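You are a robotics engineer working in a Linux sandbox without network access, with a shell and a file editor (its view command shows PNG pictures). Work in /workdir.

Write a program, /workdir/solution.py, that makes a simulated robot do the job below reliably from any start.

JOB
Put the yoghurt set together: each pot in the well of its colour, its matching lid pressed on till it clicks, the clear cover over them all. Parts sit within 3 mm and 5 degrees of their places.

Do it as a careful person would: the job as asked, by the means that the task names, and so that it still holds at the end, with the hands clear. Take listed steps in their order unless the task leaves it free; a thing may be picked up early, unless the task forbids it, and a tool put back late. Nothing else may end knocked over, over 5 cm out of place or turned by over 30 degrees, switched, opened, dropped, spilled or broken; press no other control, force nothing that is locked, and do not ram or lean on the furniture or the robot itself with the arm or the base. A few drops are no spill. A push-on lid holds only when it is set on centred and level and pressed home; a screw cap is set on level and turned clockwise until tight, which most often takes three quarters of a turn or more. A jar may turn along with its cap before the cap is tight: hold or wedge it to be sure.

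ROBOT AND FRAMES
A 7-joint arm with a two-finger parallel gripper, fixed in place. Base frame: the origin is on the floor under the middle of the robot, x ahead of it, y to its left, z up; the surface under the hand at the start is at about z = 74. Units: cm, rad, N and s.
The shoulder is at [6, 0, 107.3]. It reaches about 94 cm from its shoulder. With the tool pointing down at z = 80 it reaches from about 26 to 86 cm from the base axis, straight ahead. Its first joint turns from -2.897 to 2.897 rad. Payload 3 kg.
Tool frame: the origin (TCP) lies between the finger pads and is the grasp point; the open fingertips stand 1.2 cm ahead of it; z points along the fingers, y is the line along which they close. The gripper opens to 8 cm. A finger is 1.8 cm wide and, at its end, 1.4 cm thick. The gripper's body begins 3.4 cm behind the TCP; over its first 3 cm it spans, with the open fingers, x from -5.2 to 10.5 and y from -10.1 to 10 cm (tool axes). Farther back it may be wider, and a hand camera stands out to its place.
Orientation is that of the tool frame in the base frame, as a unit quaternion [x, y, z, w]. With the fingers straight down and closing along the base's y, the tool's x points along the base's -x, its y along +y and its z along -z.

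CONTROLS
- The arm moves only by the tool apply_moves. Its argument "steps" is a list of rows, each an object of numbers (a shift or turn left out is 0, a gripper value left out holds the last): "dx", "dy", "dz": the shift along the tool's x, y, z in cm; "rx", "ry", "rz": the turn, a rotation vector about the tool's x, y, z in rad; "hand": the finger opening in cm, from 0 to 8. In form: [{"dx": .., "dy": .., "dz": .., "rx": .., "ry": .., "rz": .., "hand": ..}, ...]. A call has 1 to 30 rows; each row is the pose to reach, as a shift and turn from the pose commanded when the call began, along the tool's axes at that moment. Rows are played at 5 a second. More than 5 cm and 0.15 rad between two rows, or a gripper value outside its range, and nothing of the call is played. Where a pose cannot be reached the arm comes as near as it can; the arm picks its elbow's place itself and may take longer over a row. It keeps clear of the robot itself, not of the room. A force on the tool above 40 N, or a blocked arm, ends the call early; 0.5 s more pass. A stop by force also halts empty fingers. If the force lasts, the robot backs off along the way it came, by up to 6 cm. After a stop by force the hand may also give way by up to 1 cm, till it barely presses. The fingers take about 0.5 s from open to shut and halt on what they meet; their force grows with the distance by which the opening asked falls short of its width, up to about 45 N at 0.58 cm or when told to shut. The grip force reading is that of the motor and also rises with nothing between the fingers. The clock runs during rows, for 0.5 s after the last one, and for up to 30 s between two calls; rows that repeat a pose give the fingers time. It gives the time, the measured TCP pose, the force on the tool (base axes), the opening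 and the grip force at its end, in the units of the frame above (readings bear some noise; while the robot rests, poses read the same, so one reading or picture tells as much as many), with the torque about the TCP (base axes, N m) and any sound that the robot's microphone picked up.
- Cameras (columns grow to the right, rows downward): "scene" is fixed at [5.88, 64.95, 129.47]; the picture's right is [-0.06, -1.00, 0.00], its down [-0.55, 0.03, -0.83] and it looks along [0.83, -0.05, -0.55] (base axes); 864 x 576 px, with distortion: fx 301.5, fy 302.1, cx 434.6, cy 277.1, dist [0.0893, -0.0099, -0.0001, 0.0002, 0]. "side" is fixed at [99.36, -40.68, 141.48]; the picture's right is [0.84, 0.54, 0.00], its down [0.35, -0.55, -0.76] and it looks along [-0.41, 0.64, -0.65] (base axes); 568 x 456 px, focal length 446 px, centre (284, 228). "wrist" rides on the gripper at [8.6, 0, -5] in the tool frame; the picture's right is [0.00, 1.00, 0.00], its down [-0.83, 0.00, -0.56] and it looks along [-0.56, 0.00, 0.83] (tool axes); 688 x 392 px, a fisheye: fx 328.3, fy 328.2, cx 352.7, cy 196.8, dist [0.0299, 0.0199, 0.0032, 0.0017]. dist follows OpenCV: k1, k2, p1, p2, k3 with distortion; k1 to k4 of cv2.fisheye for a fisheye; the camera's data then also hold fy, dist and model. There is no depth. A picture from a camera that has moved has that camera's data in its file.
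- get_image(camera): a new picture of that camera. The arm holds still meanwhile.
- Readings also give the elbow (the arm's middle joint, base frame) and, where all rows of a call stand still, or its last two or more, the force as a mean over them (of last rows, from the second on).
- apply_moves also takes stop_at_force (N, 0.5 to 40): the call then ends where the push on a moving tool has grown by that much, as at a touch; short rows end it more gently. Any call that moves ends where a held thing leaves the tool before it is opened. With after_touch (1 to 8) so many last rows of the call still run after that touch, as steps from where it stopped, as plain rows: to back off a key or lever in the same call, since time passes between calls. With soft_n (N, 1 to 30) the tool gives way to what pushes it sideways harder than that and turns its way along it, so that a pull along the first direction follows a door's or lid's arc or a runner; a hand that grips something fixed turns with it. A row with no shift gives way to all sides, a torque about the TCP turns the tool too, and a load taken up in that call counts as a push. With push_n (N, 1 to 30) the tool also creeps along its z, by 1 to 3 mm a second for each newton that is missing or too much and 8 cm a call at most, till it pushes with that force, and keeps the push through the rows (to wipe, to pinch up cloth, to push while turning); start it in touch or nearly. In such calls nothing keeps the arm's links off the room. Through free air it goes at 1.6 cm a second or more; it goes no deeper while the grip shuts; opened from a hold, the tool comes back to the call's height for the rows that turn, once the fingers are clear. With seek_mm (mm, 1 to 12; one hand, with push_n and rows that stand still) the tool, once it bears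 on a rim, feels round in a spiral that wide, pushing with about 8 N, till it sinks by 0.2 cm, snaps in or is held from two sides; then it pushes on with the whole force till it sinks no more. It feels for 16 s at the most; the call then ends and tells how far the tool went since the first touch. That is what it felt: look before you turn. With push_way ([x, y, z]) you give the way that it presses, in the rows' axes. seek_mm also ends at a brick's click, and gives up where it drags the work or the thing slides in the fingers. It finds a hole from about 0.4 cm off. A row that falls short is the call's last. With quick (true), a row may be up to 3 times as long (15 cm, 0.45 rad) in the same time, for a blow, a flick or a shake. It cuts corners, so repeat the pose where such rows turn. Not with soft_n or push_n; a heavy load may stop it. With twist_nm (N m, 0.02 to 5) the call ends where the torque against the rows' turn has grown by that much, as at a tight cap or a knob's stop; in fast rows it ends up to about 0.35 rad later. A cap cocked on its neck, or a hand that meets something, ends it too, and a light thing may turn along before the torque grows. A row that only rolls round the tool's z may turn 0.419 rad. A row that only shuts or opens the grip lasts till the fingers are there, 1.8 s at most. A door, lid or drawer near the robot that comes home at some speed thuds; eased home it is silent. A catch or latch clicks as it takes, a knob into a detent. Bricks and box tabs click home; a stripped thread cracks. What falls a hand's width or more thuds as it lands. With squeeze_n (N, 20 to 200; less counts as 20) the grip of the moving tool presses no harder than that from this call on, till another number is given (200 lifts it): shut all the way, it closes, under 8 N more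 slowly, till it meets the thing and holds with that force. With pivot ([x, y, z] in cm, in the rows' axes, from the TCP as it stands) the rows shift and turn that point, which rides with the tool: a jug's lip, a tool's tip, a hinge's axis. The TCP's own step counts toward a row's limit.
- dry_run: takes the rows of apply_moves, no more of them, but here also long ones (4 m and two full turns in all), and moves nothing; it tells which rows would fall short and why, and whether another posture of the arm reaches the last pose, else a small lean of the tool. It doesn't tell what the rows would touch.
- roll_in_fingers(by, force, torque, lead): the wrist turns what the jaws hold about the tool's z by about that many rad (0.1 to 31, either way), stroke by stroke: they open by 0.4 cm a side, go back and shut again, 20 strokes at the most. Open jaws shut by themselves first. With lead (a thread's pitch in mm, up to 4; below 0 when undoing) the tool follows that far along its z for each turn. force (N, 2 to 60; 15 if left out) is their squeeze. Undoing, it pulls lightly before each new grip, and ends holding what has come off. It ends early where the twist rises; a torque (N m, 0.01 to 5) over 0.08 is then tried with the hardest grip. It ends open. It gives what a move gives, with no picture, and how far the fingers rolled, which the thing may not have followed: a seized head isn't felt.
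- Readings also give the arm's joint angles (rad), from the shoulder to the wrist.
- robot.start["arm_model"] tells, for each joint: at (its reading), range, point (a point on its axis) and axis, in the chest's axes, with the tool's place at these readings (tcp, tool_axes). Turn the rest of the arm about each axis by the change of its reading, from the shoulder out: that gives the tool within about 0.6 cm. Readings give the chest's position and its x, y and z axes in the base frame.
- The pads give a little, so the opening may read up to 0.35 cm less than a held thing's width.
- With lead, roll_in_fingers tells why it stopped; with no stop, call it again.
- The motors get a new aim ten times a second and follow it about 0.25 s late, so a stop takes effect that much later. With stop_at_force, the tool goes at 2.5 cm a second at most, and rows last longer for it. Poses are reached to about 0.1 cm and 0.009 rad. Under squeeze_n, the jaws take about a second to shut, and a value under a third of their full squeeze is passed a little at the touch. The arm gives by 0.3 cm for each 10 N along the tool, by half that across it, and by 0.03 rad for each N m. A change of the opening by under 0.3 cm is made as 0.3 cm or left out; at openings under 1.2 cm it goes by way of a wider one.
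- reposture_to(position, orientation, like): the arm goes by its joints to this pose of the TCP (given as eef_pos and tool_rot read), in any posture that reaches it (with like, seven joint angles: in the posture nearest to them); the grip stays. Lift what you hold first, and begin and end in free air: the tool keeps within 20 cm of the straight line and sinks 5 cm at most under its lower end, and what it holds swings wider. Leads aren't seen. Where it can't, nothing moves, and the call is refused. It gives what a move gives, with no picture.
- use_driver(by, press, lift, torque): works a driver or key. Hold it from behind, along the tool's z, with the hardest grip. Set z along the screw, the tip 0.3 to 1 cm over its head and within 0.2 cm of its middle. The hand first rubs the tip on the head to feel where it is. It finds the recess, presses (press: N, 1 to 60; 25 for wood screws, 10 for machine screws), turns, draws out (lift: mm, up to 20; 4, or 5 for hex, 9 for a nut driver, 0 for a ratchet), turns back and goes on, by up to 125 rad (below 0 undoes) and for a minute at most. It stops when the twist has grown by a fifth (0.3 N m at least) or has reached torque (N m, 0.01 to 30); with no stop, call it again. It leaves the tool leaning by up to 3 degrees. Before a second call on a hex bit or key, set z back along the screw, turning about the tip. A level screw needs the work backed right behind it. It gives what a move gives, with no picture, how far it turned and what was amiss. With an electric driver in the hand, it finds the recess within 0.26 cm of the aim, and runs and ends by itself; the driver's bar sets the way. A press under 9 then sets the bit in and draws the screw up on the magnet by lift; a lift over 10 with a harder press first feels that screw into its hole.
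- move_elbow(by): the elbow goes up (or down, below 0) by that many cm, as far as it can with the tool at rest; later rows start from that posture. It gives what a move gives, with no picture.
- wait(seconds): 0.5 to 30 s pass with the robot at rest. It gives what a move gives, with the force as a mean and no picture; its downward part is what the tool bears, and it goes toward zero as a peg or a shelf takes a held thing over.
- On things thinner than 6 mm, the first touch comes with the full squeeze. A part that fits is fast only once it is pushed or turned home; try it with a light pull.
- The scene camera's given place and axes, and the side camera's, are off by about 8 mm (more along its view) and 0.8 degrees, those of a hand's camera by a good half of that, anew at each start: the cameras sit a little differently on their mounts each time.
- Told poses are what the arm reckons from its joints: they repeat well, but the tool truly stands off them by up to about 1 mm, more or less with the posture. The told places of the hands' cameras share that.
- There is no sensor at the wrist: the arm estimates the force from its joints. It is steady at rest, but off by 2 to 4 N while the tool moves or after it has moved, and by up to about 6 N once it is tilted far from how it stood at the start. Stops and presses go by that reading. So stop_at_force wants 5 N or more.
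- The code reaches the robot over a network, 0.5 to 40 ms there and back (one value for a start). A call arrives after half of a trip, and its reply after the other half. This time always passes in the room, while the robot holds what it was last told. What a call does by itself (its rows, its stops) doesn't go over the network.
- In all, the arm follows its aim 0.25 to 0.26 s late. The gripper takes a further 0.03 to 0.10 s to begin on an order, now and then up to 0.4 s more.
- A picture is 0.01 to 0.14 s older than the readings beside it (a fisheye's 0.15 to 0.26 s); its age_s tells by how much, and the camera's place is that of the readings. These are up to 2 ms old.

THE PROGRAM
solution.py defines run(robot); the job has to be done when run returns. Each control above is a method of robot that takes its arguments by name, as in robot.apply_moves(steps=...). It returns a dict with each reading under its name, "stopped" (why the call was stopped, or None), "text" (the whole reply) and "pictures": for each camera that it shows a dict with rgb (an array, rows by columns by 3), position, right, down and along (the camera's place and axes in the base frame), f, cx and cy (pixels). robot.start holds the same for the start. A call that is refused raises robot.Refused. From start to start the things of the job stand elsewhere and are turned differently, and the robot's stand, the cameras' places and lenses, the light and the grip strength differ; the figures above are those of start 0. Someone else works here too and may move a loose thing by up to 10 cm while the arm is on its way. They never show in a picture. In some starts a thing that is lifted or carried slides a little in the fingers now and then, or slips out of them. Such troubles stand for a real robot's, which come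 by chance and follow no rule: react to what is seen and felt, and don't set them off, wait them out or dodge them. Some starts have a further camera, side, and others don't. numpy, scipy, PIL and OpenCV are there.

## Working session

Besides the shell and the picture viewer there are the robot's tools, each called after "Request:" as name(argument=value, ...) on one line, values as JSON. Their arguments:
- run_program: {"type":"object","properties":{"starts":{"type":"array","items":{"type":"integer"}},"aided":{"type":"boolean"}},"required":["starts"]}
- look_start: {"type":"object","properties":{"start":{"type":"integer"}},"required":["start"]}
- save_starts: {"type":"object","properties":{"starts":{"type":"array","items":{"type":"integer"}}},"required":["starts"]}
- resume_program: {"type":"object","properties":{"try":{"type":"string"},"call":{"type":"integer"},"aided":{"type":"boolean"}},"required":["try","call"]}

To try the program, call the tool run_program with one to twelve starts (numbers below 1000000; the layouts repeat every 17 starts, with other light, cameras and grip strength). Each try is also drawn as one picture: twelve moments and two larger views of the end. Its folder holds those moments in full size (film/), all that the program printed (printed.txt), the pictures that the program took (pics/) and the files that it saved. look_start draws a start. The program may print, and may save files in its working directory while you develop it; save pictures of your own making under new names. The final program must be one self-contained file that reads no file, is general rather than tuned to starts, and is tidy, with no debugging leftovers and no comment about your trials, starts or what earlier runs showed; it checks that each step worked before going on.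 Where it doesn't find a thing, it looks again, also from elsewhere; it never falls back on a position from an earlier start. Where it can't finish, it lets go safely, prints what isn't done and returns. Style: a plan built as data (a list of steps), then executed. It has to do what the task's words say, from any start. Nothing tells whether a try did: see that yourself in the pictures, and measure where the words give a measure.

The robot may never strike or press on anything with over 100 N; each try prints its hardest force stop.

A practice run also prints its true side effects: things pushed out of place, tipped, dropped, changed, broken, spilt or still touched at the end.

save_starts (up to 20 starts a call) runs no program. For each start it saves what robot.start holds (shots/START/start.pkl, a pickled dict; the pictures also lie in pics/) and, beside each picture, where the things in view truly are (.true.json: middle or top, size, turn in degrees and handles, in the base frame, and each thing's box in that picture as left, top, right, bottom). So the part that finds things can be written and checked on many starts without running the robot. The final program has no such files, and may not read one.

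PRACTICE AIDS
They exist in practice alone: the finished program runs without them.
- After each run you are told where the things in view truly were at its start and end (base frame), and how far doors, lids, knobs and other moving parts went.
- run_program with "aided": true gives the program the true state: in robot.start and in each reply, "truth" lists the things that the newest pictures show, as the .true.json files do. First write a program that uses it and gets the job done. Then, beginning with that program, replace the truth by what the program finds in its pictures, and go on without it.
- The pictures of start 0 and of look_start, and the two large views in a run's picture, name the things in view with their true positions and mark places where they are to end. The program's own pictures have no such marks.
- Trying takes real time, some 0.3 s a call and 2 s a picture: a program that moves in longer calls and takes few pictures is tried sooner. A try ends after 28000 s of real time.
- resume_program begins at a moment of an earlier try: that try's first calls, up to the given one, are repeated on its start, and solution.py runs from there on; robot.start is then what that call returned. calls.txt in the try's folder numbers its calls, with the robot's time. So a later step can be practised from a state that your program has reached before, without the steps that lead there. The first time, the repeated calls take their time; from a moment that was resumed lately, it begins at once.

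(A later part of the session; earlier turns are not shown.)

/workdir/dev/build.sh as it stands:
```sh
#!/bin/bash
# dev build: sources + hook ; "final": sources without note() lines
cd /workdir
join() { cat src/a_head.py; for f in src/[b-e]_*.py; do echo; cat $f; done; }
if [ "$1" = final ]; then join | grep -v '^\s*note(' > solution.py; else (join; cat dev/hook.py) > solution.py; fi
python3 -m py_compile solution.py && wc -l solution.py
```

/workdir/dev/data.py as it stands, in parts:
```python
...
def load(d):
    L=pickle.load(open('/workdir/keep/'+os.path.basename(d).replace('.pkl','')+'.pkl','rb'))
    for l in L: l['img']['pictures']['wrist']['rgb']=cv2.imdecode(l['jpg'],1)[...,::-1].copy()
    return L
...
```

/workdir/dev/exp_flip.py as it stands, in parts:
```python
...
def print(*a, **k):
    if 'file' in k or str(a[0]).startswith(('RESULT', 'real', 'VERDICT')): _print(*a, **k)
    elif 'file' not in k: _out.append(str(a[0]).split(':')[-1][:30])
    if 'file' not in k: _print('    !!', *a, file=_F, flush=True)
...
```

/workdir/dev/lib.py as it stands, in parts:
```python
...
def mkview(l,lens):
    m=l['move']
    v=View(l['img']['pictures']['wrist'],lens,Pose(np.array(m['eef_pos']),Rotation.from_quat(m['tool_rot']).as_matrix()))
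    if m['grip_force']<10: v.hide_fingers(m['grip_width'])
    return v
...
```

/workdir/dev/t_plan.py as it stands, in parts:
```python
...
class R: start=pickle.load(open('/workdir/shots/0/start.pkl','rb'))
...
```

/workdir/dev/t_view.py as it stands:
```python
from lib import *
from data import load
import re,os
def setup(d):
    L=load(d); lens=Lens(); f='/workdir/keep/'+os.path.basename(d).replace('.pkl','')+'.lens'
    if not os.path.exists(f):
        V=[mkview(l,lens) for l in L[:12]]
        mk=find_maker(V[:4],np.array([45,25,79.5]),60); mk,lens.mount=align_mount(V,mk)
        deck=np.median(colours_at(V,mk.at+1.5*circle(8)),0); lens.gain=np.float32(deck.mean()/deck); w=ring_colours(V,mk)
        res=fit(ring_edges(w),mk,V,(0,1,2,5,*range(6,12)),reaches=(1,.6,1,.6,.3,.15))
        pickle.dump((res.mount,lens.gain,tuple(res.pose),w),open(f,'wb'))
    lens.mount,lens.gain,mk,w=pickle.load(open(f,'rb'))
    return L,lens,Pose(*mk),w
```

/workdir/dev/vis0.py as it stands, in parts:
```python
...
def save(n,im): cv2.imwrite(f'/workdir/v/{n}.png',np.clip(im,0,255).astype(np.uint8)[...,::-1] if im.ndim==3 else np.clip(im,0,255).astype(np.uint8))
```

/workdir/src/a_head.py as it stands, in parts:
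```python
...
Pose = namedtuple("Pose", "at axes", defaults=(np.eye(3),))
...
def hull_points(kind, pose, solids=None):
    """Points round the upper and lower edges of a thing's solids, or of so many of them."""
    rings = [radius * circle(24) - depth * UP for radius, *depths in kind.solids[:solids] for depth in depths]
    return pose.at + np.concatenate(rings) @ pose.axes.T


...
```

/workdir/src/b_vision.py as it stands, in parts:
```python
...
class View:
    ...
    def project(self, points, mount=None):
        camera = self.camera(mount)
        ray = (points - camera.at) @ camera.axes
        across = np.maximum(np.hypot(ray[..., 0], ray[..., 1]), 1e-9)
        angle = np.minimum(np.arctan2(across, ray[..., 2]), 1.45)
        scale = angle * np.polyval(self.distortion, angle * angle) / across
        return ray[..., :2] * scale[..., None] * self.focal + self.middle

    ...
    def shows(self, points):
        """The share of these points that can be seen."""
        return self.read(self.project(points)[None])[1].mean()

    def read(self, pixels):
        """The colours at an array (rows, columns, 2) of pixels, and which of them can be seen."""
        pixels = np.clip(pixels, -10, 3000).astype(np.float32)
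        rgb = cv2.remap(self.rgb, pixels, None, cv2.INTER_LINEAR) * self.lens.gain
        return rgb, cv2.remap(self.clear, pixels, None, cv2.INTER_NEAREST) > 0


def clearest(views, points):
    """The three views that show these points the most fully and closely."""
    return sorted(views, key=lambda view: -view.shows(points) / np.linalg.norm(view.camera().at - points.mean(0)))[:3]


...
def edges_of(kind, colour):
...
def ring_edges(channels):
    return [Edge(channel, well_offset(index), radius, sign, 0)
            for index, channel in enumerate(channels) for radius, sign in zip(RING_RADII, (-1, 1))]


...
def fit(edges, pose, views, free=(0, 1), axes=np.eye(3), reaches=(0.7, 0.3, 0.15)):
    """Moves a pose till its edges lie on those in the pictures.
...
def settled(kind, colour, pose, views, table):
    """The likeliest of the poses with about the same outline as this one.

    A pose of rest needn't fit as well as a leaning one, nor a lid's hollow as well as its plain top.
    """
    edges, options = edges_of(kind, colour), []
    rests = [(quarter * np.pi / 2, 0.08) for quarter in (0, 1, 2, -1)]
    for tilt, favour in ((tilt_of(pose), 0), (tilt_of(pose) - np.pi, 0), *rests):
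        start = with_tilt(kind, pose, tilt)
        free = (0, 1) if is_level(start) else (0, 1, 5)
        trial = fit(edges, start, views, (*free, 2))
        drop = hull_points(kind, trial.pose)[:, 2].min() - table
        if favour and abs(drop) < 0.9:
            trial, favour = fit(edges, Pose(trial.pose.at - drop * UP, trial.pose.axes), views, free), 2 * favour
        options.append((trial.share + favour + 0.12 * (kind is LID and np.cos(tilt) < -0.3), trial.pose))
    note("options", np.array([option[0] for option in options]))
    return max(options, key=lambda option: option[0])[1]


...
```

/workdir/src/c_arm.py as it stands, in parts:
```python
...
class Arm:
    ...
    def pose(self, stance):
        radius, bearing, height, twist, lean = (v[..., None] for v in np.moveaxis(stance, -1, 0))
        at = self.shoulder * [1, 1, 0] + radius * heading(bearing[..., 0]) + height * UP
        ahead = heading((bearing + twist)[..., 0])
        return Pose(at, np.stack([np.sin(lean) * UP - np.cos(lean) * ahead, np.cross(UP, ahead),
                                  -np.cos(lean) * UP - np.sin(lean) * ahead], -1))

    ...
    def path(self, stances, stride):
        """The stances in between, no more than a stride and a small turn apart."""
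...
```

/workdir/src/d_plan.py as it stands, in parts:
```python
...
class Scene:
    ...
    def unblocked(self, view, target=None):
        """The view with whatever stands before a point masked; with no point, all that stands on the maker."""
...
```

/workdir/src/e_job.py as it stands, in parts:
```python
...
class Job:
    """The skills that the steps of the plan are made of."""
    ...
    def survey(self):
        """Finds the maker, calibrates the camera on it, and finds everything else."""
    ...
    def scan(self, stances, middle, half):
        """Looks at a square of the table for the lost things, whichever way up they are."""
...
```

Request:
run_program(starts=[1001,1002,1006,1014,1015,1019])

```text
start 1001: the program ran to its end; ended at 442 s after 218 calls; force stops 0; side effects: none; picture: runs/020_start1001/film.png
truly, at the start (base frame, cm): yoghurt maker middle [69.2, 30.4, 76.7], turned -44.0 degrees; red stoneware pot middle [58.7, 46.4, 77.5], turned 94.0 degrees; orange stoneware pot middle [81.4, 43.5, 77.5], turned 128.0 degrees; yellow stoneware pot middle [31.7, 55.5, 77.5], turned -129.0 degrees; green stoneware pot middle [40.8, 65.2, 77.5], turned -153.0 degrees; blue stoneware pot middle [51.4, 36.5, 77.5], turned -122.0 degrees; purple stoneware pot middle [62.1, 56.5, 77.5], turned 112.0 degrees; clear dome cover middle [90.9, 15.2, 78.9], turned -39.0 degrees; red pot lid middle [64.9, 10.4, 74.7], turned -164.0 degrees; orange pot lid middle [36.0, 42.3, 74.7], turned -95.0 degrees; yellow pot lid middle [73.9, 50.1, 74.7], turned 121.0 degrees; green pot lid middle [86.8, -9.9, 74.7], turned 56.0 degrees; blue pot lid middle [83.3, -1.7, 74.7], turned 150.0 degrees; purple pot lid middle [45.0, 46.2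, 74.7], turned -136.0 degrees
truly, at the end (base frame, cm): yoghurt maker middle [69.2, 30.4, 76.7], turned -44.0 degrees; red stoneware pot middle [62.4, 28.5, 80.8], turned 80.0 degrees; orange stoneware pot middle [67.6, 23.5, 80.8], turned 85.0 degrees; yellow stoneware pot middle [74.5, 25.5, 80.8], turned -175.0 degrees; green stoneware pot middle [76.2, 32.4, 80.8], turned -166.0 degrees; blue stoneware pot middle [71.0, 37.5, 80.8], turned -138.0 degrees; purple stoneware pot middle [64.1, 35.5, 80.8], turned 34.0 degrees; clear dome cover middle [69.3, 30.5, 83.4], turned -18.0 degrees; red pot lid middle [62.4, 28.5, 84.0], turned -95.0 degrees; orange pot lid middle [67.6, 23.5, 84.0], turned -128.0 degrees; yellow pot lid middle [74.5, 25.5, 84.0], turned -52.0 degrees; green pot lid middle [76.2, 32.4, 84.0], turned 164.0 degrees; blue pot lid middle [71.0, 37.5, 84.0], turned -110.0 degrees; purple pot lid middle [64.1, 35.5, 84.0], turned 142.0 degrees
set the blue pot in its well: something has been moved
The set is together.

start 1002: the program ran to its end; ended at 382 s after 194 calls; force stops 0; side effects: none; picture: runs/020_start1002/film.png
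truly, at the start (base frame, cm): yoghurt maker middle [52.9, 46.7, 76.7], turned 173.0 degrees; red stoneware pot middle [5.8, 45.4, 77.5], turned 36.0 degrees; orange stoneware pot middle [22.3, 34.4, 77.5], turned 142.0 degrees; yellow stoneware pot middle [2.7, 65.5, 77.5], turned -116.0 degrees; green stoneware pot middle [30.4, 57.3, 77.5], turned 100.0 degrees; blue stoneware pot middle [27.7, 47.2, 77.5], turned -83.0 degrees; purple stoneware pot middle [26.9, 76.0, 77.5], turned -49.0 degrees; clear dome cover middle [84.1, 42.3, 78.9], turned -18.0 degrees; red pot lid middle [46.7, 28.7, 74.7], turned 81.0 degrees; orange pot lid middle [15.3, 58.3, 74.7], turned 20.0 degrees; yellow pot lid middle [35.2, 69.8, 74.7], turned -113.0 degrees; green pot lid middle [74.2, 25.7, 74.7], turned -104.0 degrees; blue pot lid middle [55.1, 26.8, 74.7], turned -76.0 degrees; purple pot lid middle [32.9, 33.1, 74.7], turned -105.0 degrees
truly, at the end (base frame, cm): yoghurt maker middle [52.9, 46.7, 76.7], turned 173.0 degrees; red stoneware pot middle [57.2, 52.5, 80.8], turned -9.0 degrees; orange stoneware pot middle [50.0, 53.4, 80.8], turned 128.0 degrees; yellow stoneware pot middle [45.7, 47.6, 80.8], turned 74.0 degrees; green stoneware pot middle [48.6, 41.0, 80.8], turned 71.0 degrees; blue stoneware pot middle [55.7, 40.1, 80.8], turned -92.0 degrees; purple stoneware pot middle [60.0, 45.9, 80.8], turned -76.0 degrees; clear dome cover middle [52.8, 46.7, 83.4], turned -1.0 degrees; red pot lid middle [57.2, 52.5, 84.0], turned -2.0 degrees; orange pot lid middle [50.0, 53.4, 84.0], turned -28.0 degrees; yellow pot lid middle [45.7, 47.6, 84.0], turned -8.0 degrees; green pot lid middle [48.6, 41.0, 84.0], turned -168.0 degrees; blue pot lid middle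 [55.7, 40.1, 84.0], turned -107.0 degrees; purple pot lid middle [60.0, 45.9, 84.0], turned -115.0 degrees
press the green lid on: the hand can't get at the green lid
The set is together.

start 1006: the program ran to its end; ended at 413 s after 205 calls; force stops 0; side effects: none; picture: runs/020_start1006/film.png
truly, at the start (base frame, cm): yoghurt maker middle [51.2, 9.0, 76.7], turned -89.0 degrees; red stoneware pot middle [27.9, 24.1, 77.5], turned 91.0 degrees; orange stoneware pot middle [61.3, 37.1, 77.5], turned 147.0 degrees; yellow stoneware pot middle [36.0, 55.2, 77.5], turned -91.0 degrees; green stoneware pot middle [44.2, 55.0, 77.5], turned 31.0 degrees; blue stoneware pot middle [52.6, 33.4, 77.5], turned 2.0 degrees; purple stoneware pot middle [38.8, 35.7, 77.5], turned -82.0 degrees; clear dome cover middle [62.7, -18.2, 78.9], turned -156.0 degrees; red pot lid middle [34.5, -5.6, 74.7], turned 173.0 degrees; orange pot lid middle [78.0, 44.3, 74.7], turned 119.0 degrees; yellow pot lid middle [32.0, 8.3, 74.7], turned 81.0 degrees; green pot lid middle [50.8, -40.3, 74.7], turned 68.0 degrees; blue pot lid middle [44.7, -28.5, 74.7], turned -41.0 degrees; purple pot lid middle [38.9, 26.8, 74.7], turned 37.0 degrees; leaflet middle [84.6, 4.6, 87.3], turned -78.0 degrees
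truly, at the end (base frame, cm): yoghurt maker middle [51.2, 9.0, 76.7], turned -89.0 degrees; red stoneware pot middle [45.0, 12.6, 80.8], turned 61.0 degrees; orange stoneware pot middle [45.1, 5.4, 80.8], turned 92.0 degrees; yellow stoneware pot middle [51.4, 1.8, 80.8], turned -149.0 degrees; green stoneware pot middle [57.6, 5.5, 80.8], turned -76.0 degrees; blue stoneware pot middle [57.4, 12.7, 80.8], turned -31.0 degrees; purple stoneware pot middle [51.1, 16.3, 80.8], turned -110.0 degrees; clear dome cover middle [51.2, 9.0, 83.4], turned -109.0 degrees; red pot lid middle [45.0, 12.6, 84.0], turned -107.0 degrees; orange pot lid middle [45.1, 5.4, 84.0], turned 26.0 degrees; yellow pot lid middle [51.4, 1.8, 84.0], turned 56.0 degrees; green pot lid middle [57.6, 5.5, 84.0], turned 64.0 degrees; blue pot lid middle [57.4, 12.7, 84.0], turned 91.0 degrees; purple pot lid middle [51.1, 16.3, 84.0], turned -40.0 degrees
press the red lid on: the fingers missed the red lid
press the red lid on: something has been moved
The set is together.

start 1014: the program ran to its end; ended at 375 s after 184 calls; force stops 0; side effects: none; picture: runs/020_start1014/film.png
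truly, at the start (base frame, cm): yoghurt maker middle [71.1, 15.9, 76.7], turned -49.0 degrees; red stoneware pot middle [69.9, 38.9, 77.5], turned -147.0 degrees; orange stoneware pot middle [42.8, 29.6, 77.5], turned 88.0 degrees; yellow stoneware pot middle [32.1, 47.8, 77.5], turned 37.0 degrees; green stoneware pot middle [61.7, 56.1, 77.5], turned -142.0 degrees; blue stoneware pot middle [61.0, 45.1, 77.5], turned -166.0 degrees; purple stoneware pot middle [33.9, 34.7, 77.5], turned -112.0 degrees; clear dome cover middle [94.5, -1.5, 78.9], turned 141.0 degrees; red pot lid middle [52.0, 10.1, 74.7], turned 38.0 degrees; orange pot lid middle [52.4, 58.2, 74.7], turned 137.0 degrees; yellow pot lid middle [58.8, 33.8, 74.7], turned -26.0 degrees; green pot lid middle [85.8, -19.3, 74.7], turned 121.0 degrees; blue pot lid middle [71.4, -9.8, 74.7], turned 149.0 degrees; purple pot lid middle [52.3, 41.1, 74.7], turned -67.0 degrees
truly, at the end (base frame, cm): yoghurt maker middle [71.1, 15.9, 76.7], turned -49.0 degrees; red stoneware pot middle [64.1, 14.6, 80.8], turned -101.0 degrees; orange stoneware pot middle [68.9, 9.2, 80.8], turned 56.0 degrees; yellow stoneware pot middle [75.9, 10.5, 80.8], turned 42.0 degrees; green stoneware pot middle [78.1, 17.3, 80.8], turned -174.0 degrees; blue stoneware pot middle [73.5, 22.8, 80.8], turned 126.0 degrees; purple stoneware pot middle [66.4, 21.4, 80.8], turned -143.0 degrees; clear dome cover middle [71.2, 16.0, 83.4], turned 156.0 degrees; red pot lid middle [64.1, 14.6, 84.0], turned 86.0 degrees; orange pot lid middle [68.9, 9.2, 84.0], turned 100.0 degrees; yellow pot lid middle [75.9, 10.5, 84.0], turned -61.0 degrees; green pot lid middle [78.1, 17.3, 84.0], turned -159.0 degrees; blue pot lid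 middle [73.5, 22.8, 84.0], turned 106.0 degrees; purple pot lid middle [66.4, 21.4, 84.0], turned -153.0 degrees
The set is together.

start 1015: the program ran to its end; ended at 370 s after 184 calls; force stops 0; side effects: none; picture: runs/020_start1015/film.png
truly, at the start (base frame, cm): yoghurt maker middle [51.1, 36.5, 76.7], turned 140.0 degrees; red stoneware pot middle [31.0, 24.8, 77.5], turned -57.0 degrees; orange stoneware pot middle [32.0, 57.0, 77.5], turned 156.0 degrees; yellow stoneware pot middle [26.7, 64.1, 77.5], turned 52.0 degrees; green stoneware pot middle [11.2, 55.4, 77.5], turned -119.0 degrees; blue stoneware pot middle [19.4, 34.9, 77.5], turned -149.0 degrees; purple stoneware pot middle [16.1, 45.4, 77.5], turned 149.0 degrees; clear dome cover middle [88.1, 25.4, 78.9], turned -149.0 degrees; red pot lid middle [59.2, 11.3, 74.7], turned 23.0 degrees; orange pot lid middle [26.3, 44.4, 74.7], turned -174.0 degrees; yellow pot lid middle [39.6, 52.4, 74.7], turned 36.0 degrees; green pot lid middle [79.1, 0.4, 74.7], turned -48.0 degrees; blue pot lid middle [75.1, 9.9, 74.7], turned 62.0 degrees; purple pot lid middle [40.7, 20.6, 74.7], turned 60.0 degrees
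truly, at the end (base frame, cm): yoghurt maker middle [51.1, 36.5, 76.7], turned 140.0 degrees; red stoneware pot middle [57.9, 39.1, 80.8], turned -65.0 degrees; orange stoneware pot middle [52.4, 43.7, 80.8], turned 134.0 degrees; yellow stoneware pot middle [45.6, 41.2, 80.8], turned 114.0 degrees; green stoneware pot middle [44.4, 34.1, 80.8], turned 134.0 degrees; blue stoneware pot middle [49.9, 29.5, 80.8], turned 176.0 degrees; purple stoneware pot middle [56.7, 31.9, 80.8], turned 116.0 degrees; clear dome cover middle [51.2, 36.5, 83.4], turned -127.0 degrees; red pot lid middle [57.9, 39.1, 84.0], turned 1.0 degrees; orange pot lid middle [52.4, 43.7, 84.0], turned 94.0 degrees; yellow pot lid middle [45.6, 41.2, 84.0], turned 124.0 degrees; green pot lid middle [44.4, 34.1, 84.0], turned 104.0 degrees; blue pot lid middle [49.9, 29.5, 84.0], turned 35.0 degrees; purple pot lid middle [56.7, 31.9, 84.0], turned 21.0 degrees
The set is together.

start 1019: the program ran to its end; ended at 400 s after 199 calls; force stops 0; side effects: none; picture: runs/020_start1019/film.png
truly, at the start (base frame, cm): yoghurt maker middle [52.9, 46.7, 76.7], turned 173.0 degrees; red stoneware pot middle [5.8, 45.4, 77.5], turned 36.0 degrees; orange stoneware pot middle [22.3, 34.4, 77.5], turned 142.0 degrees; yellow stoneware pot middle [2.7, 65.5, 77.5], turned -116.0 degrees; green stoneware pot middle [30.4, 57.3, 77.5], turned 100.0 degrees; blue stoneware pot middle [27.7, 47.2, 77.5], turned -83.0 degrees; purple stoneware pot middle [26.9, 76.0, 77.5], turned -49.0 degrees; clear dome cover middle [84.1, 42.3, 78.9], turned -18.0 degrees; red pot lid middle [46.7, 28.7, 74.7], turned 81.0 degrees; orange pot lid middle [15.3, 58.3, 74.7], turned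 20.0 degrees; yellow pot lid middle [35.2, 69.8, 74.7], turned -113.0 degrees; green pot lid middle [74.2, 25.7, 74.7], turned -104.0 degrees; blue pot lid middle [55.1, 26.8, 74.7], turned -76.0 degrees; purple pot lid middle [32.9, 33.1, 74.7], turned -105.0 degrees
truly, at the end (base frame, cm): yoghurt maker middle [52.8, 46.7, 76.7], turned 173.0 degrees; red stoneware pot middle [57.2, 52.5, 80.8], turned -9.0 degrees; orange stoneware pot middle [49.9, 53.3, 80.8], turned 127.0 degrees; yellow stoneware pot middle [45.7, 47.6, 80.8], turned -64.0 degrees; green stoneware pot middle [48.5, 41.0, 80.8], turned 82.0 degrees; blue stoneware pot middle [55.6, 40.1, 80.8], turned -93.0 degrees; purple stoneware pot middle [60.0, 45.8, 80.8], turned -77.0 degrees; clear dome cover middle [52.8, 46.7, 83.4], turned -1.0 degrees; red pot lid middle [57.2, 52.5, 84.0], turned 179.0 degrees; orange pot lid middle [49.9, 53.3, 84.0], turned -28.0 degrees; yellow pot lid middle [45.7, 47.6, 84.0], turned 166.0 degrees; green pot lid middle [48.5, 41.0, 84.0], turned -45.0 degrees; blue pot lid middle [55.6, 40.1, 84.0], turned 10.0 degrees; purple pot lid middle [60.0, 45.8, 84.0], turned -115.0 degrees
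set the green pot in its well: something has been moved
The set is together.
```

```bash
cd /workdir && cp solution.py dev/final_020.py && ls runs/020_start1002 runs/020_start1002/pics | head -40; head -30 runs/020_start1002/calls.txt; cat dev/data.py dev/keep.py; cat runs/020_start1002/pics/$(ls runs/020_start1002/pics | grep json | sed -n 5p)
```

```text
runs/020_start1002:
calls.txt
film
film.png
pics
printed.txt
solution.py

runs/020_start1002/pics:
000_scene.json
000_scene.png
000_side.json
000_side.png
000_wrist.json
000_wrist.png
002_wrist.json
002_wrist.png
006_wrist.json
006_wrist.png
008_wrist.json
008_wrist.png
011_wrist.json
011_wrist.png
015_wrist.json
015_wrist.png
017_wrist.json
017_wrist.png
020_wrist.json
020_wrist.png
022_wrist.json
022_wrist.png
025_wrist.json
025_wrist.png
027_wrist.json
027_wrist.png
030_wrist.json
030_wrist.png
033_wrist.json
033_wrist.png
037_wrist.json
1 4.0 s apply_moves
2 4.0 s get_image
3 5.0 s move_elbow
4 7.3 s apply_moves
5 7.3 s get_image
6 9.3 s apply_moves
7 9.3 s get_image
8 10.3 s move_elbow
9 12.2 s apply_moves
10 12.2 s get_image
11 13.7 s move_elbow
12 16.2 s apply_moves
13 16.3 s get_image
14 18.4 s apply_moves
15 18.4 s get_image
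16 20.5 s apply_moves
17 20.6 s get_image
18 22.5 s apply_moves
19 22.5 s get_image
20 27.2 s apply_moves
21 27.2 s get_image
22 30.4 s apply_moves
23 30.4 s get_image
24 33.7 s apply_moves
25 33.8 s get_image
26 34.8 s move_elbow
27 38.3 s apply_moves
28 38.3 s get_image
29 49.8 s move_elbow
30 52.3 s apply_moves
import pickle,glob,numpy as np,cv2,os
def load(d):
    L=pickle.load(open('/workdir/keep/'+os.path.basename(d).replace('.pkl','')+'.pkl','rb'))
    for l in L: l['img']['pictures']['wrist']['rgb']=cv2.imdecode(l['jpg'],1)[...,::-1].copy()
    return L
survey=None
import sys,pickle,glob,cv2,os
for d in sys.argv[1:]:
    L=[l for l in pickle.load(open(d+'/log.pkl','rb')) if l['cam']=='wrist']; files=sorted(glob.glob(d+'/pics/*_wrist.png'),key=lambda f:int(os.path.basename(f).split('_')[0]))[-len(L):]
    for l,f in zip(L,files): l['jpg']=cv2.imencode('.jpg',cv2.imread(f),[cv2.IMWRITE_JPEG_QUALITY,98,cv2.IMWRITE_JPEG_SAMPLING_FACTOR,cv2.IMWRITE_JPEG_SAMPLING_FACTOR_444])[1]
    pickle.dump(L,open('/workdir/keep/'+os.path.basename(d)+'.pkl','wb'))
{"position": [19.28, 16.56, 117.07], "right": [-0.7826, 0.6226, -0.0007], "down": [0.5136, 0.6462, 0.5646], "along": [0.3519, 0.4414, -0.8254], "f": 328.3, "cx": 352.7, "cy": 196.8, "fy": 328.2, "dist": [0.0299, 0.0199, 0.0032, 0.0017], "model": "fisheye", "age_s": 0.227}
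```

View /workdir/runs/020_start1002/film.png

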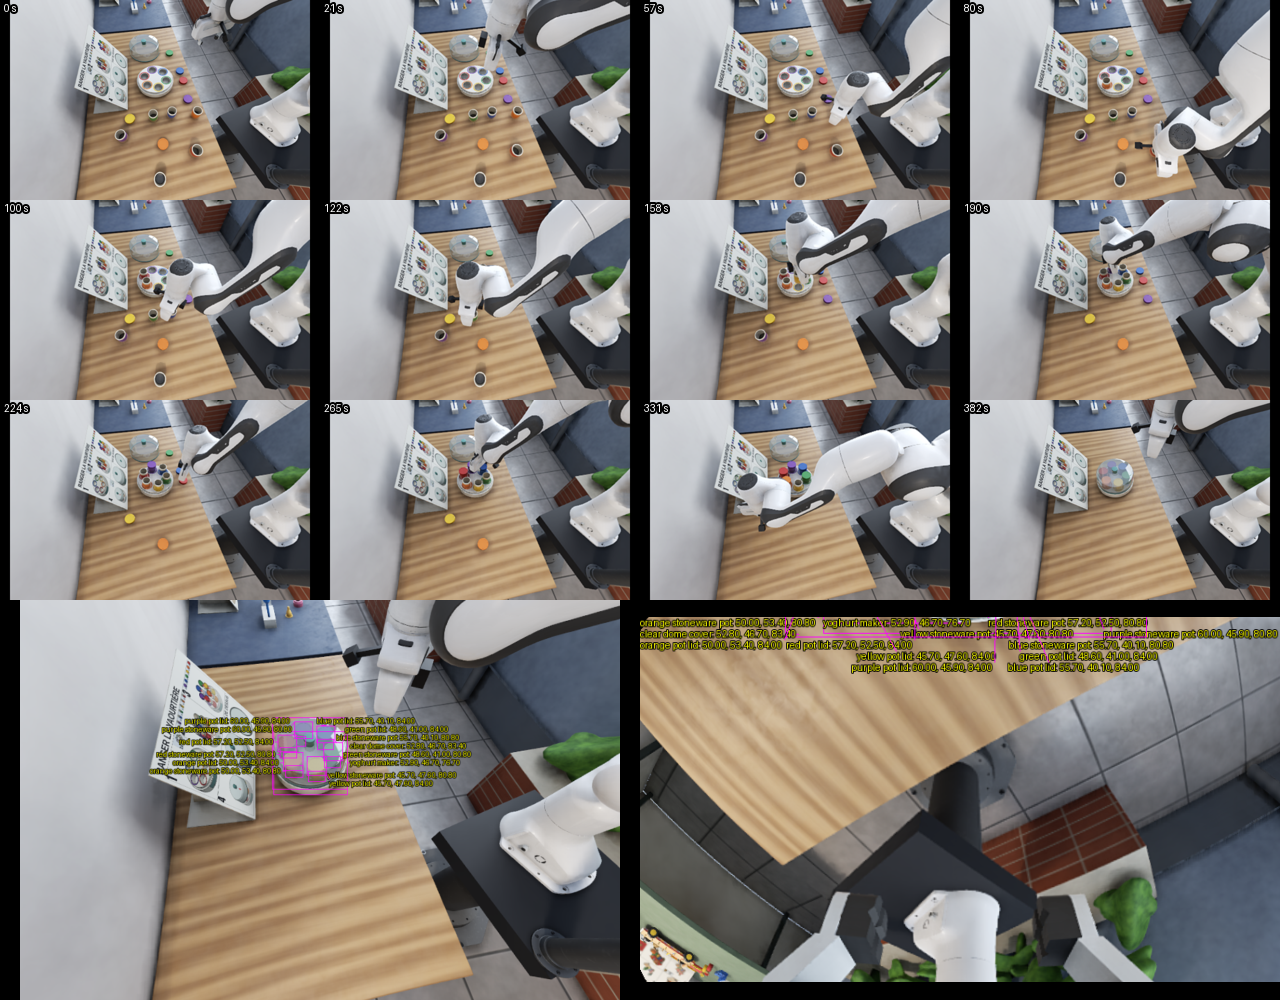

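```bash
cd /workdir/dev && export OMP_NUM_THREADS=1 && cat > keep2.py <<'E'
# keep the pictures of a final-build run (no log): tool pose from the camera's pose
import sys,pickle,glob,cv2,os,json,numpy as np
from scipy.spatial.transform import Rotation as Ro
for d in sys.argv[1:]:
    files=sorted(glob.glob(d+'/pics/*_wrist.png'),key=lambda f:int(os.path.basename(f).split('_')[0])); L=[]
    def cam(f):
        j=json.load(open(f[:-3]+'json')); return j,np.array(j['position']),Ro.from_matrix(np.array([j['right'],j['down'],j['along']]).T).as_matrix()
    s=pickle.load(open('/workdir/shots/0/start.pkl','rb')); p=s['pictures']['wrist']; Rt=Ro.from_quat(s['tool_rot']).as_matrix()
    Rm=Rt.T@Ro.from_matrix(np.array([p['right'],p['down'],p['along']]).T).as_matrix(); tm=Rt.T@(np.array(p['position'])-s['eef_pos'])
    for f in files[1:]:
        j,c,A=cam(f); R=A@Rm.T
        L.append(dict(n=int(os.path.basename(f).split('_')[0]),cam='wrist',move=dict(eef_pos=(c-R@tm).tolist(),tool_rot=Ro.from_matrix(R).as_quat().tolist(),grip_force=0,grip_width=8 if len(L)<12 else 7),img=dict(pictures=dict(wrist=j)),
          jpg=cv2.imencode('.png' if len(L)<12 else '.jpg',cv2.imread(f),[] if len(L)<12 else [cv2.IMWRITE_JPEG_QUALITY,98,cv2.IMWRITE_JPEG_SAMPLING_FACTOR,cv2.IMWRITE_JPEG_SAMPLING_FACTOR_444])[1]))
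    pickle.dump(L,open('/workdir/keep/'+os.path.basename(d)+'.pkl','wb')); print(d,len(L))
E
python3 keep2.py ../runs/020_*; cat > t.py <<'E'
from t_view import *
from t_plan import R
G=Job.scan.__globals__
for d in sys.argv[1:]:
    L=load(d); job=Job(R); it=iter(L); G['note']=lambda *a:print(*[round(x,2) if isinstance(x,float) else x for x in a])
    job.tour=lambda s,f=0:[mkview(next(it),job.lens) for _ in s]; job.search=lambda:None
    job.survey(); print(job.scene.leaflet)
E
python3 t.py 020_start1002
```

```text
../runs/020_start1001 61
../runs/020_start1002 55
../runs/020_start1006 57
../runs/020_start1014 52
../runs/020_start1015 52
../runs/020_start1019 56
calibration 0.91 [52.87  46.618 79.564] [ 0.498  0.05   0.506 -0.01  -0.001 -0.002]
options [0.69  0.201 0.835 0.372 0.352 0.29 ]
found cover [84.107 42.072 83.864] 0.7 1.16 0.0
options [0.796 0.384 1.04  0.454 0.464 0.386]
found red pot [ 5.797 45.362 81.064] 0.88 2.83 0.0
options [0.947 0.488 1.107 0.45  0.568 0.545]
found orange pot [22.281 34.402 81.064] 0.95 0.1 0.0
options [0.899 0.488 1.051 0.376 0.568 0.417]
found yellow pot [ 2.725 65.529 81.064] 0.89 1.55 0.0
options [0.891 0.621 1.051 0.39  0.769 0.467]
found green pot [30.421 57.322 81.064] 0.93 8.36 0.0
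options [0.836 0.509 0.996 0.52  0.663 0.459]
found blue pot [27.692 47.173 81.064] 0.85 7.56 0.0
options [0.892 0.511 1.045 0.538 0.671 0.485]
found purple pot [26.934 75.959 81.064] 0.91 1.55 0.0
options [0.99  0.725 1.15  0.355 0.838 0.57 ]
found red lid [46.634 28.616 75.564] 1.0 0.21 0.0
options [0.933 0.654 1.102 0.354 0.824 0.344]
found orange lid [15.275 58.232 75.564] 0.93 0.72 0.0
options [0.961 0.634 1.121 0.38  0.733 0.436]
found yellow lid [35.227 69.803 75.564] 0.97 1.04 0.0
options [0.99  0.728 0.984 0.384 0.834 0.629]
found green lid [74.127 25.654 75.564] 0.99 4.19 0.0
options [1.    0.775 1.16  0.519 0.881 0.845]
found blue lid [54.968 26.715 75.564] 1.0 1.49 0.0
options [0.97  0.606 1.13  0.381 0.759 0.599]
found purple lid [32.934 33.006 75.564] 0.97 0.72 0.0
Pose(at=array([62.47 , 63.418, 74.064]), axes=array([[ 0.287, -0.958,  0.   ],
       [ 0.958,  0.287,  0.   ],
       [ 0.   ,  0.   ,  1.   ]]))
```

```bash
cd /workdir/dev && export OMP_NUM_THREADS=1 && cat > t.py <<'E'
from t_view import *
from t_plan import R
G=Job.scan.__globals__
for d in sys.argv[1:]:
    L=load(d); job=Job(R); it=iter(L)
    job.tour=lambda s,f=0:[mkview(next(it),job.lens) for _ in s]; job.search=lambda:None
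    job.survey(); V=[mkview(l,job.lens) for l in L[:12]]
    for t in job.scene.things:
        if str(t) in('green lid','blue lid','cover'):
            print(t,t.pose.at); p=Pose(np.r_[t.pose.at[:2],job.scene.table+t.kind.height])
            cl=clearest(V,hull_points(t.kind,p))
            for i,v in enumerate(V):
                if v.shows(hull_points(t.kind,p))>.5:
                    r=fit(edges_of(t.kind,t.colour),p,[job.scene.unblocked(v,p.at)]); print('  ',i,v in cl,r.pose.at,round(r.share,2),r.count,v.project(p.at).round())
    for i,v in enumerate(V):
        r=fit(ring_edges(job.scene.wells),job.scene.maker,[v],(0,1,5)); print(i,r.pose.at,round(r.share,2),r.count,v.project(r.pose.at).round())
E
python3 t.py 020_start1002
```

```text
green lid [74.516 25.642 75.163]
   1 False [74.321 25.669 75.564] 1.0 34 [160. 248.]
   2 False [74.067 25.657 75.564] 1.0 34 [373. 293.]
   3 False [73.962 25.622 75.564] 1.0 34 [582. 229.]
   4 False [74.361 25.438 75.564] 0.97 33 [497. 120.]
   5 False [74.155 25.652 75.564] 0.97 33 [264. 129.]
   6 False [74.09  25.74  75.564] 0.97 33 [63. 72.]
   8 True [74.192 25.673 75.564] 0.94 32 [322. 330.]
   9 True [74.154 25.692 75.564] 0.82 31 [ 60. 144.]
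   11 True [74.146 25.712 75.564] 0.78 29 [623. 183.]
blue lid [55.01  26.694 75.564]
   0 False [54.918 26.74  75.564] 1.0 34 [58. 95.]
   1 True [55.158 26.709 75.564] 1.0 34 [218. 202.]
   2 True [55.    26.697 75.564] 1.0 34 [419. 221.]
   3 False [54.926 26.659 75.564] 1.0 34 [600. 140.]
   5 False [55.105 26.71  75.564] 1.0 20 [337.   7.]
   8 True [55.079 26.704 75.564] 0.95 40 [211. 236.]
cover [84.092 42.148 83.864]
   2 False [83.777 42.191 83.864] 0.64 79 [431. 361.]
   3 False [83.64  42.049 83.864] 0.64 86 [658. 267.]
   4 True [84.192 42.009 83.864] 0.65 126 [579. 214.]
   5 True [84.041 42.122 83.864] 0.68 147 [335. 249.]
   6 False [83.882 42.251 83.864] 0.57 108 [ 96. 202.]
   9 True [84.069 42.226 83.864] 0.72 115 [126. 330.]
0 [52.828 46.569 79.564] 0.74 285 [100. 209.]
1 [52.976 46.635 79.564] 0.76 293 [307. 283.]
2 [52.787 46.586 79.564] 0.81 294 [528. 251.]
3 [52.706 46.543 79.564] 0.88 90 [703. 115.]
4 [52.992 46.197 79.564] 0.95 132 [691.  25.]
5 [52.871 46.606 79.564] 0.95 433 [494.  92.]
6 [52.874 46.617 79.564] 0.93 432 [243.  97.]
7 [52.793 46.638 79.564] 0.92 296 [56. 48.]
8 [52.882 46.627 79.564] 1.0 746 [359. 123.]
9 [52.877 46.608 79.564] 0.99 783 [359. 139.]
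10 [52.863 46.618 79.564] 0.97 768 [338. 138.]
11 [52.865 46.622 79.564] 0.99 739 [339. 195.]
```

```bash
cd /workdir && export OMP_NUM_THREADS=1 && python3 - <<'E'
def sub(p,a,b):
    s=open(p).read(); assert s.count(a)==1,(p,a); open(p,'w').write(s.replace(a,b))
sub('src/b_vision.py','''        if favour and abs(drop) < 0.9:
''','''        if drop < 0.9:
''')
E
cd dev; timeout 570 python3 t_scan2.py pot,lid,cover ../keep/018*.pkl
```

```text
018_start76 n=1 bad=0 cpu=4.6 
018_start77 n=8 bad=0 cpu=3.4 
018_start78 n=12 bad=0 cpu=4.8 
018_start79 n=10 bad=0 cpu=4.5 
018_start80 n=8 bad=1 cpu=5.5 39 purple pot 0 z83.0 NONE 0.54
018_start83 n=12 bad=0 cpu=5.2 
018_start85 n=32 bad=4 cpu=11.7 112 cover 29 z83.8 lying 24 e=0.9 s=0.47; 169 cover 29 z83.8 NONE 0.42; 184 cover 29 z83.8 NONE 0.42; 217 cover 29 z83.8 NONE 0.44
018_start86 n=6 bad=0 cpu=3.4 
```

```bash
cd /workdir/dev && export OMP_NUM_THREADS=1 && timeout 570 python3 t_scan2.py pot,lid,cover ../keep/017*.pkl ../keep/016*.pkl; cat > t.py <<'E'
from t_view import *
L=load('020_start1006')
for i,l in enumerate(L): print(i,l['n'],np.round(l['move']['eef_pos'],1))
E
python3 t.py | sed -n 28,42p
```

```text
017_start64 n=14 bad=0 cpu=3.2 
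017_start65 n=16 bad=0 cpu=3.4 
017_start67 n=17 bad=0 cpu=3.7 
017_start70 n=30 bad=0 cpu=3.8 
017_start71 n=19 bad=0 cpu=4.1 
017_start75 n=24 bad=0 cpu=3.8 
016_start64 n=17 bad=0 cpu=3.6 
016_start65 n=11 bad=0 cpu=3.3 
016_start67 n=9 bad=0 cpu=3.9 
016_start70 n=8 bad=0 cpu=3.7 
016_start71 n=5 bad=0 cpu=3.7 
016_start75 n=12 bad=0 cpu=3.6 
27 107 [44.3 55.  86.9]
28 112 [57.7  5.7 92.3]
29 118 [57.6  5.5 90.4]
30 120 [33.2  9.  82.6]
31 125 [51.5  1.9 90.5]
32 131 [53.   1.8 91.7]
33 135 [35.9 -5.7 82.6]
34 147 [36.  -5.5 82.6]
35 150 [ 31.8 -15.5 105. ]
36 152 [ 35.6  -4.7 105. ]
37 156 [ 35.7   4.5 105. ]
38 158 [ 39.7 -12.2  82.5]
39 163 [45.  12.5 90.4]
40 169 [44.9 12.7 91.8]
41 171 [39.  26.8 82.4]
```

```bash
cd /workdir/dev && cat > t.py <<'E'
from t_view import *
L=load('020_start1006')
im=[L[i]['img']['pictures']['wrist']['rgb'] for i in (33,34,36,38)]
save('a',np.vstack([np.hstack(im[:2]),np.hstack(im[2:])]))
E
python3 t.py; sed -n 118,142p ../runs/020_start1006/calls.txt
```

```text
118 242.8 s apply_moves
119 242.8 s get_image
120 246.6 s apply_moves
121 250.3 s apply_moves
122 250.3 s get_image
123 251.9 s apply_moves
124 251.9 s get_image
125 252.9 s move_elbow
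126 254.4 s apply_moves
127 254.4 s get_image
128 259.9 s apply_moves
129 259.9 s get_image
130 264.0 s apply_moves
131 265.3 s apply_moves
132 269.3 s apply_moves
133 269.3 s get_image
134 272.3 s apply_moves
135 275.1 s apply_moves
136 277.2 s apply_moves
137 278.5 s apply_moves
138 279.8 s apply_moves
139 279.8 s get_image
140 282.2 s apply_moves
141 282.2 s get_image
142 286.3 s apply_moves
```

View /workdir/v/a.png

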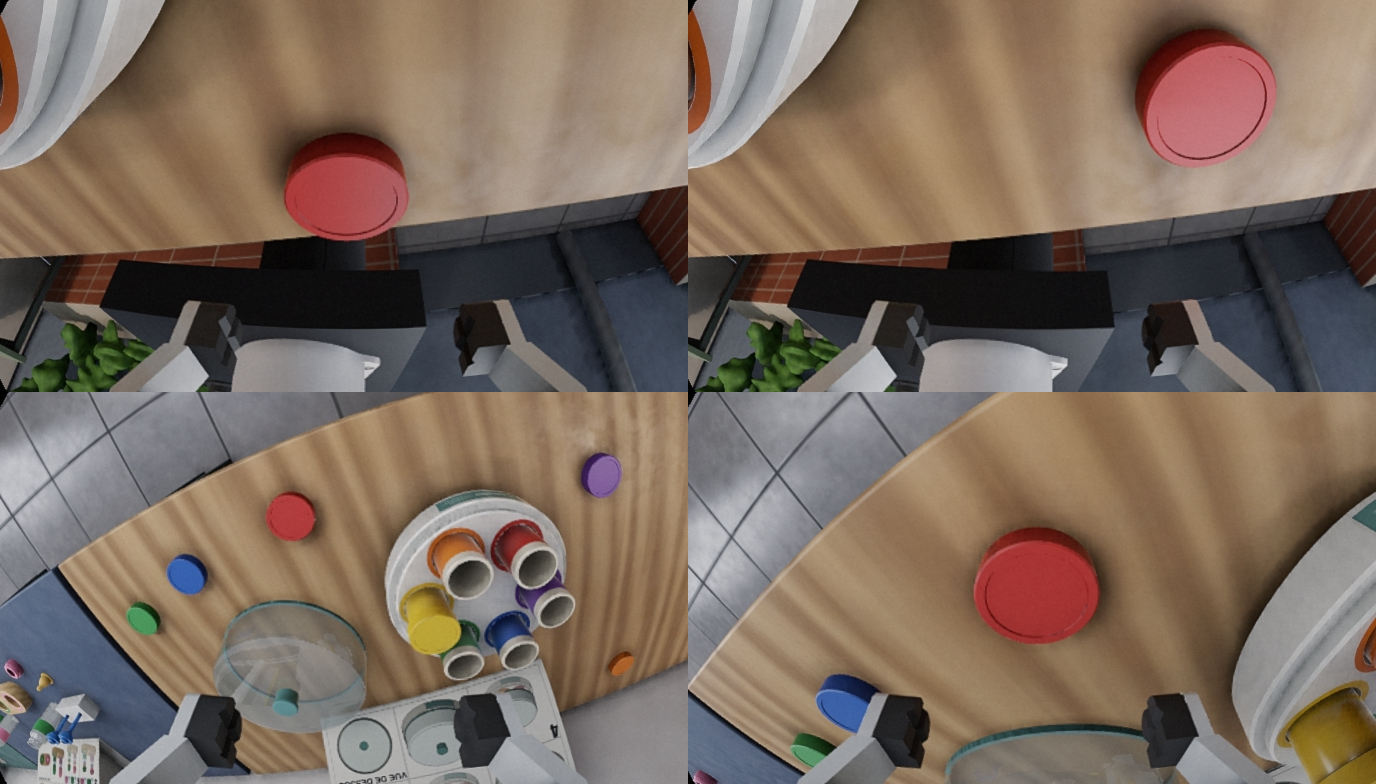

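```bash
cd /workdir && cat dev/drops.py dev/drops_report.py; grep -n "^DROPS" runs/018_start76/solution.py
```

```text
# ======== drop tests (development only) ========
def print(*a, **k):
    if 'file' in k or str(a[0]).startswith(('VERDICT', 'real', 'Not done', 'The set')): _print(*a, **k)
    if 'file' not in k: _print('    !!', *a, file=_F, flush=True)
_init, _travel = Job.__init__, Job.travel
def _new_init(self, robot):
    _init(self, robot)
    rng = self.rng = np.random.default_rng(int(abs(sum(robot.start['eef_pos'])) * 1e4) + int(robot.start['pictures']['wrist']['rgb'].sum()))
    T = self.scene.things
    self.drop = [T[i] for i in rng.choice(6, DROPS[0], replace=False)] + [T[6 + i] for i in rng.choice(6, DROPS[1], replace=False)] + ([T[12]] if rng.random() < DROPS[2] else [])
def _new_travel(self, stance, floor=0.0):
    if self.held in self.drop:
        thing = self.held; self.drop.remove(thing); arm = self.arm
        way = self.planner.route(arm.stance(), stance, hull_points(thing.kind, self.grip), self.scene.table + 8.5 + thing.kind.height)
        steps = arm.path([arm.stance(), *way], 4.5)[:26]; tool, poses = arm.tool(), arm.pose(steps)
        rows = np.c_[(poses.at - tool.at) @ tool.axes, Rotation.from_matrix(tool.axes.T @ poses.axes).as_rotvec()]
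        k = min(int(self.rng.integers(2, 7)) if self.rng.random() < DROPS[3] else int(self.rng.integers(3, len(rows))), len(rows) - 1)
        note('DROP', thing, k, len(rows))
        arm.reading = self.robot.apply_moves(steps=[dict(zip(("dx", "dy", "dz", "rx", "ry", "rz", "hand"), map(float, (*r, 0 if i < k else thing.kind.width + 1.2)))) for i, r in enumerate(rows[:k + 2])])
        self.release()
        raise Trouble(f'test drop of the {thing}')
    _travel(self, stance, floor)
Job.__init__, Job.travel = _new_init, _new_travel
import sys,re
for d in sys.argv[1:]:
    L=open(d+'/moves.txt').read().split('\n'); print('==',d)
    for i,l in enumerate(L):
        if '# DROP' in l or 'slipped out' in l:
            m=re.search(r'(\w+ pot|\w+ lid|cover)(?= \d| slipped)',l).group(1); name={'pot':'stoneware pot','lid':'pot lid'}.get(m.split()[-1]); name=m.split()[0]+' '+name if name else 'clear dome cover'
            t=next((x for x in L[i:] if 'TRUE '+name in x),'')
            f=next((x for x in L[i:] if re.search(r'# (found|lying) '+m,x)),'')
            print('  ',l.strip()[2:].split(':')[-1],'|',t.split('->')[-1],'|',f.strip()[2:].replace(m,''))
1531:DROPS = (3, 2, 0.7, 0.85)
```

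```bash
cd /workdir && dev/build.sh && cat dev/drops.py >> solution.py && echo 'DROPS = (2, 2, 0.6, 0.8)' >> solution.py
```

```text
1550 solution.py
```

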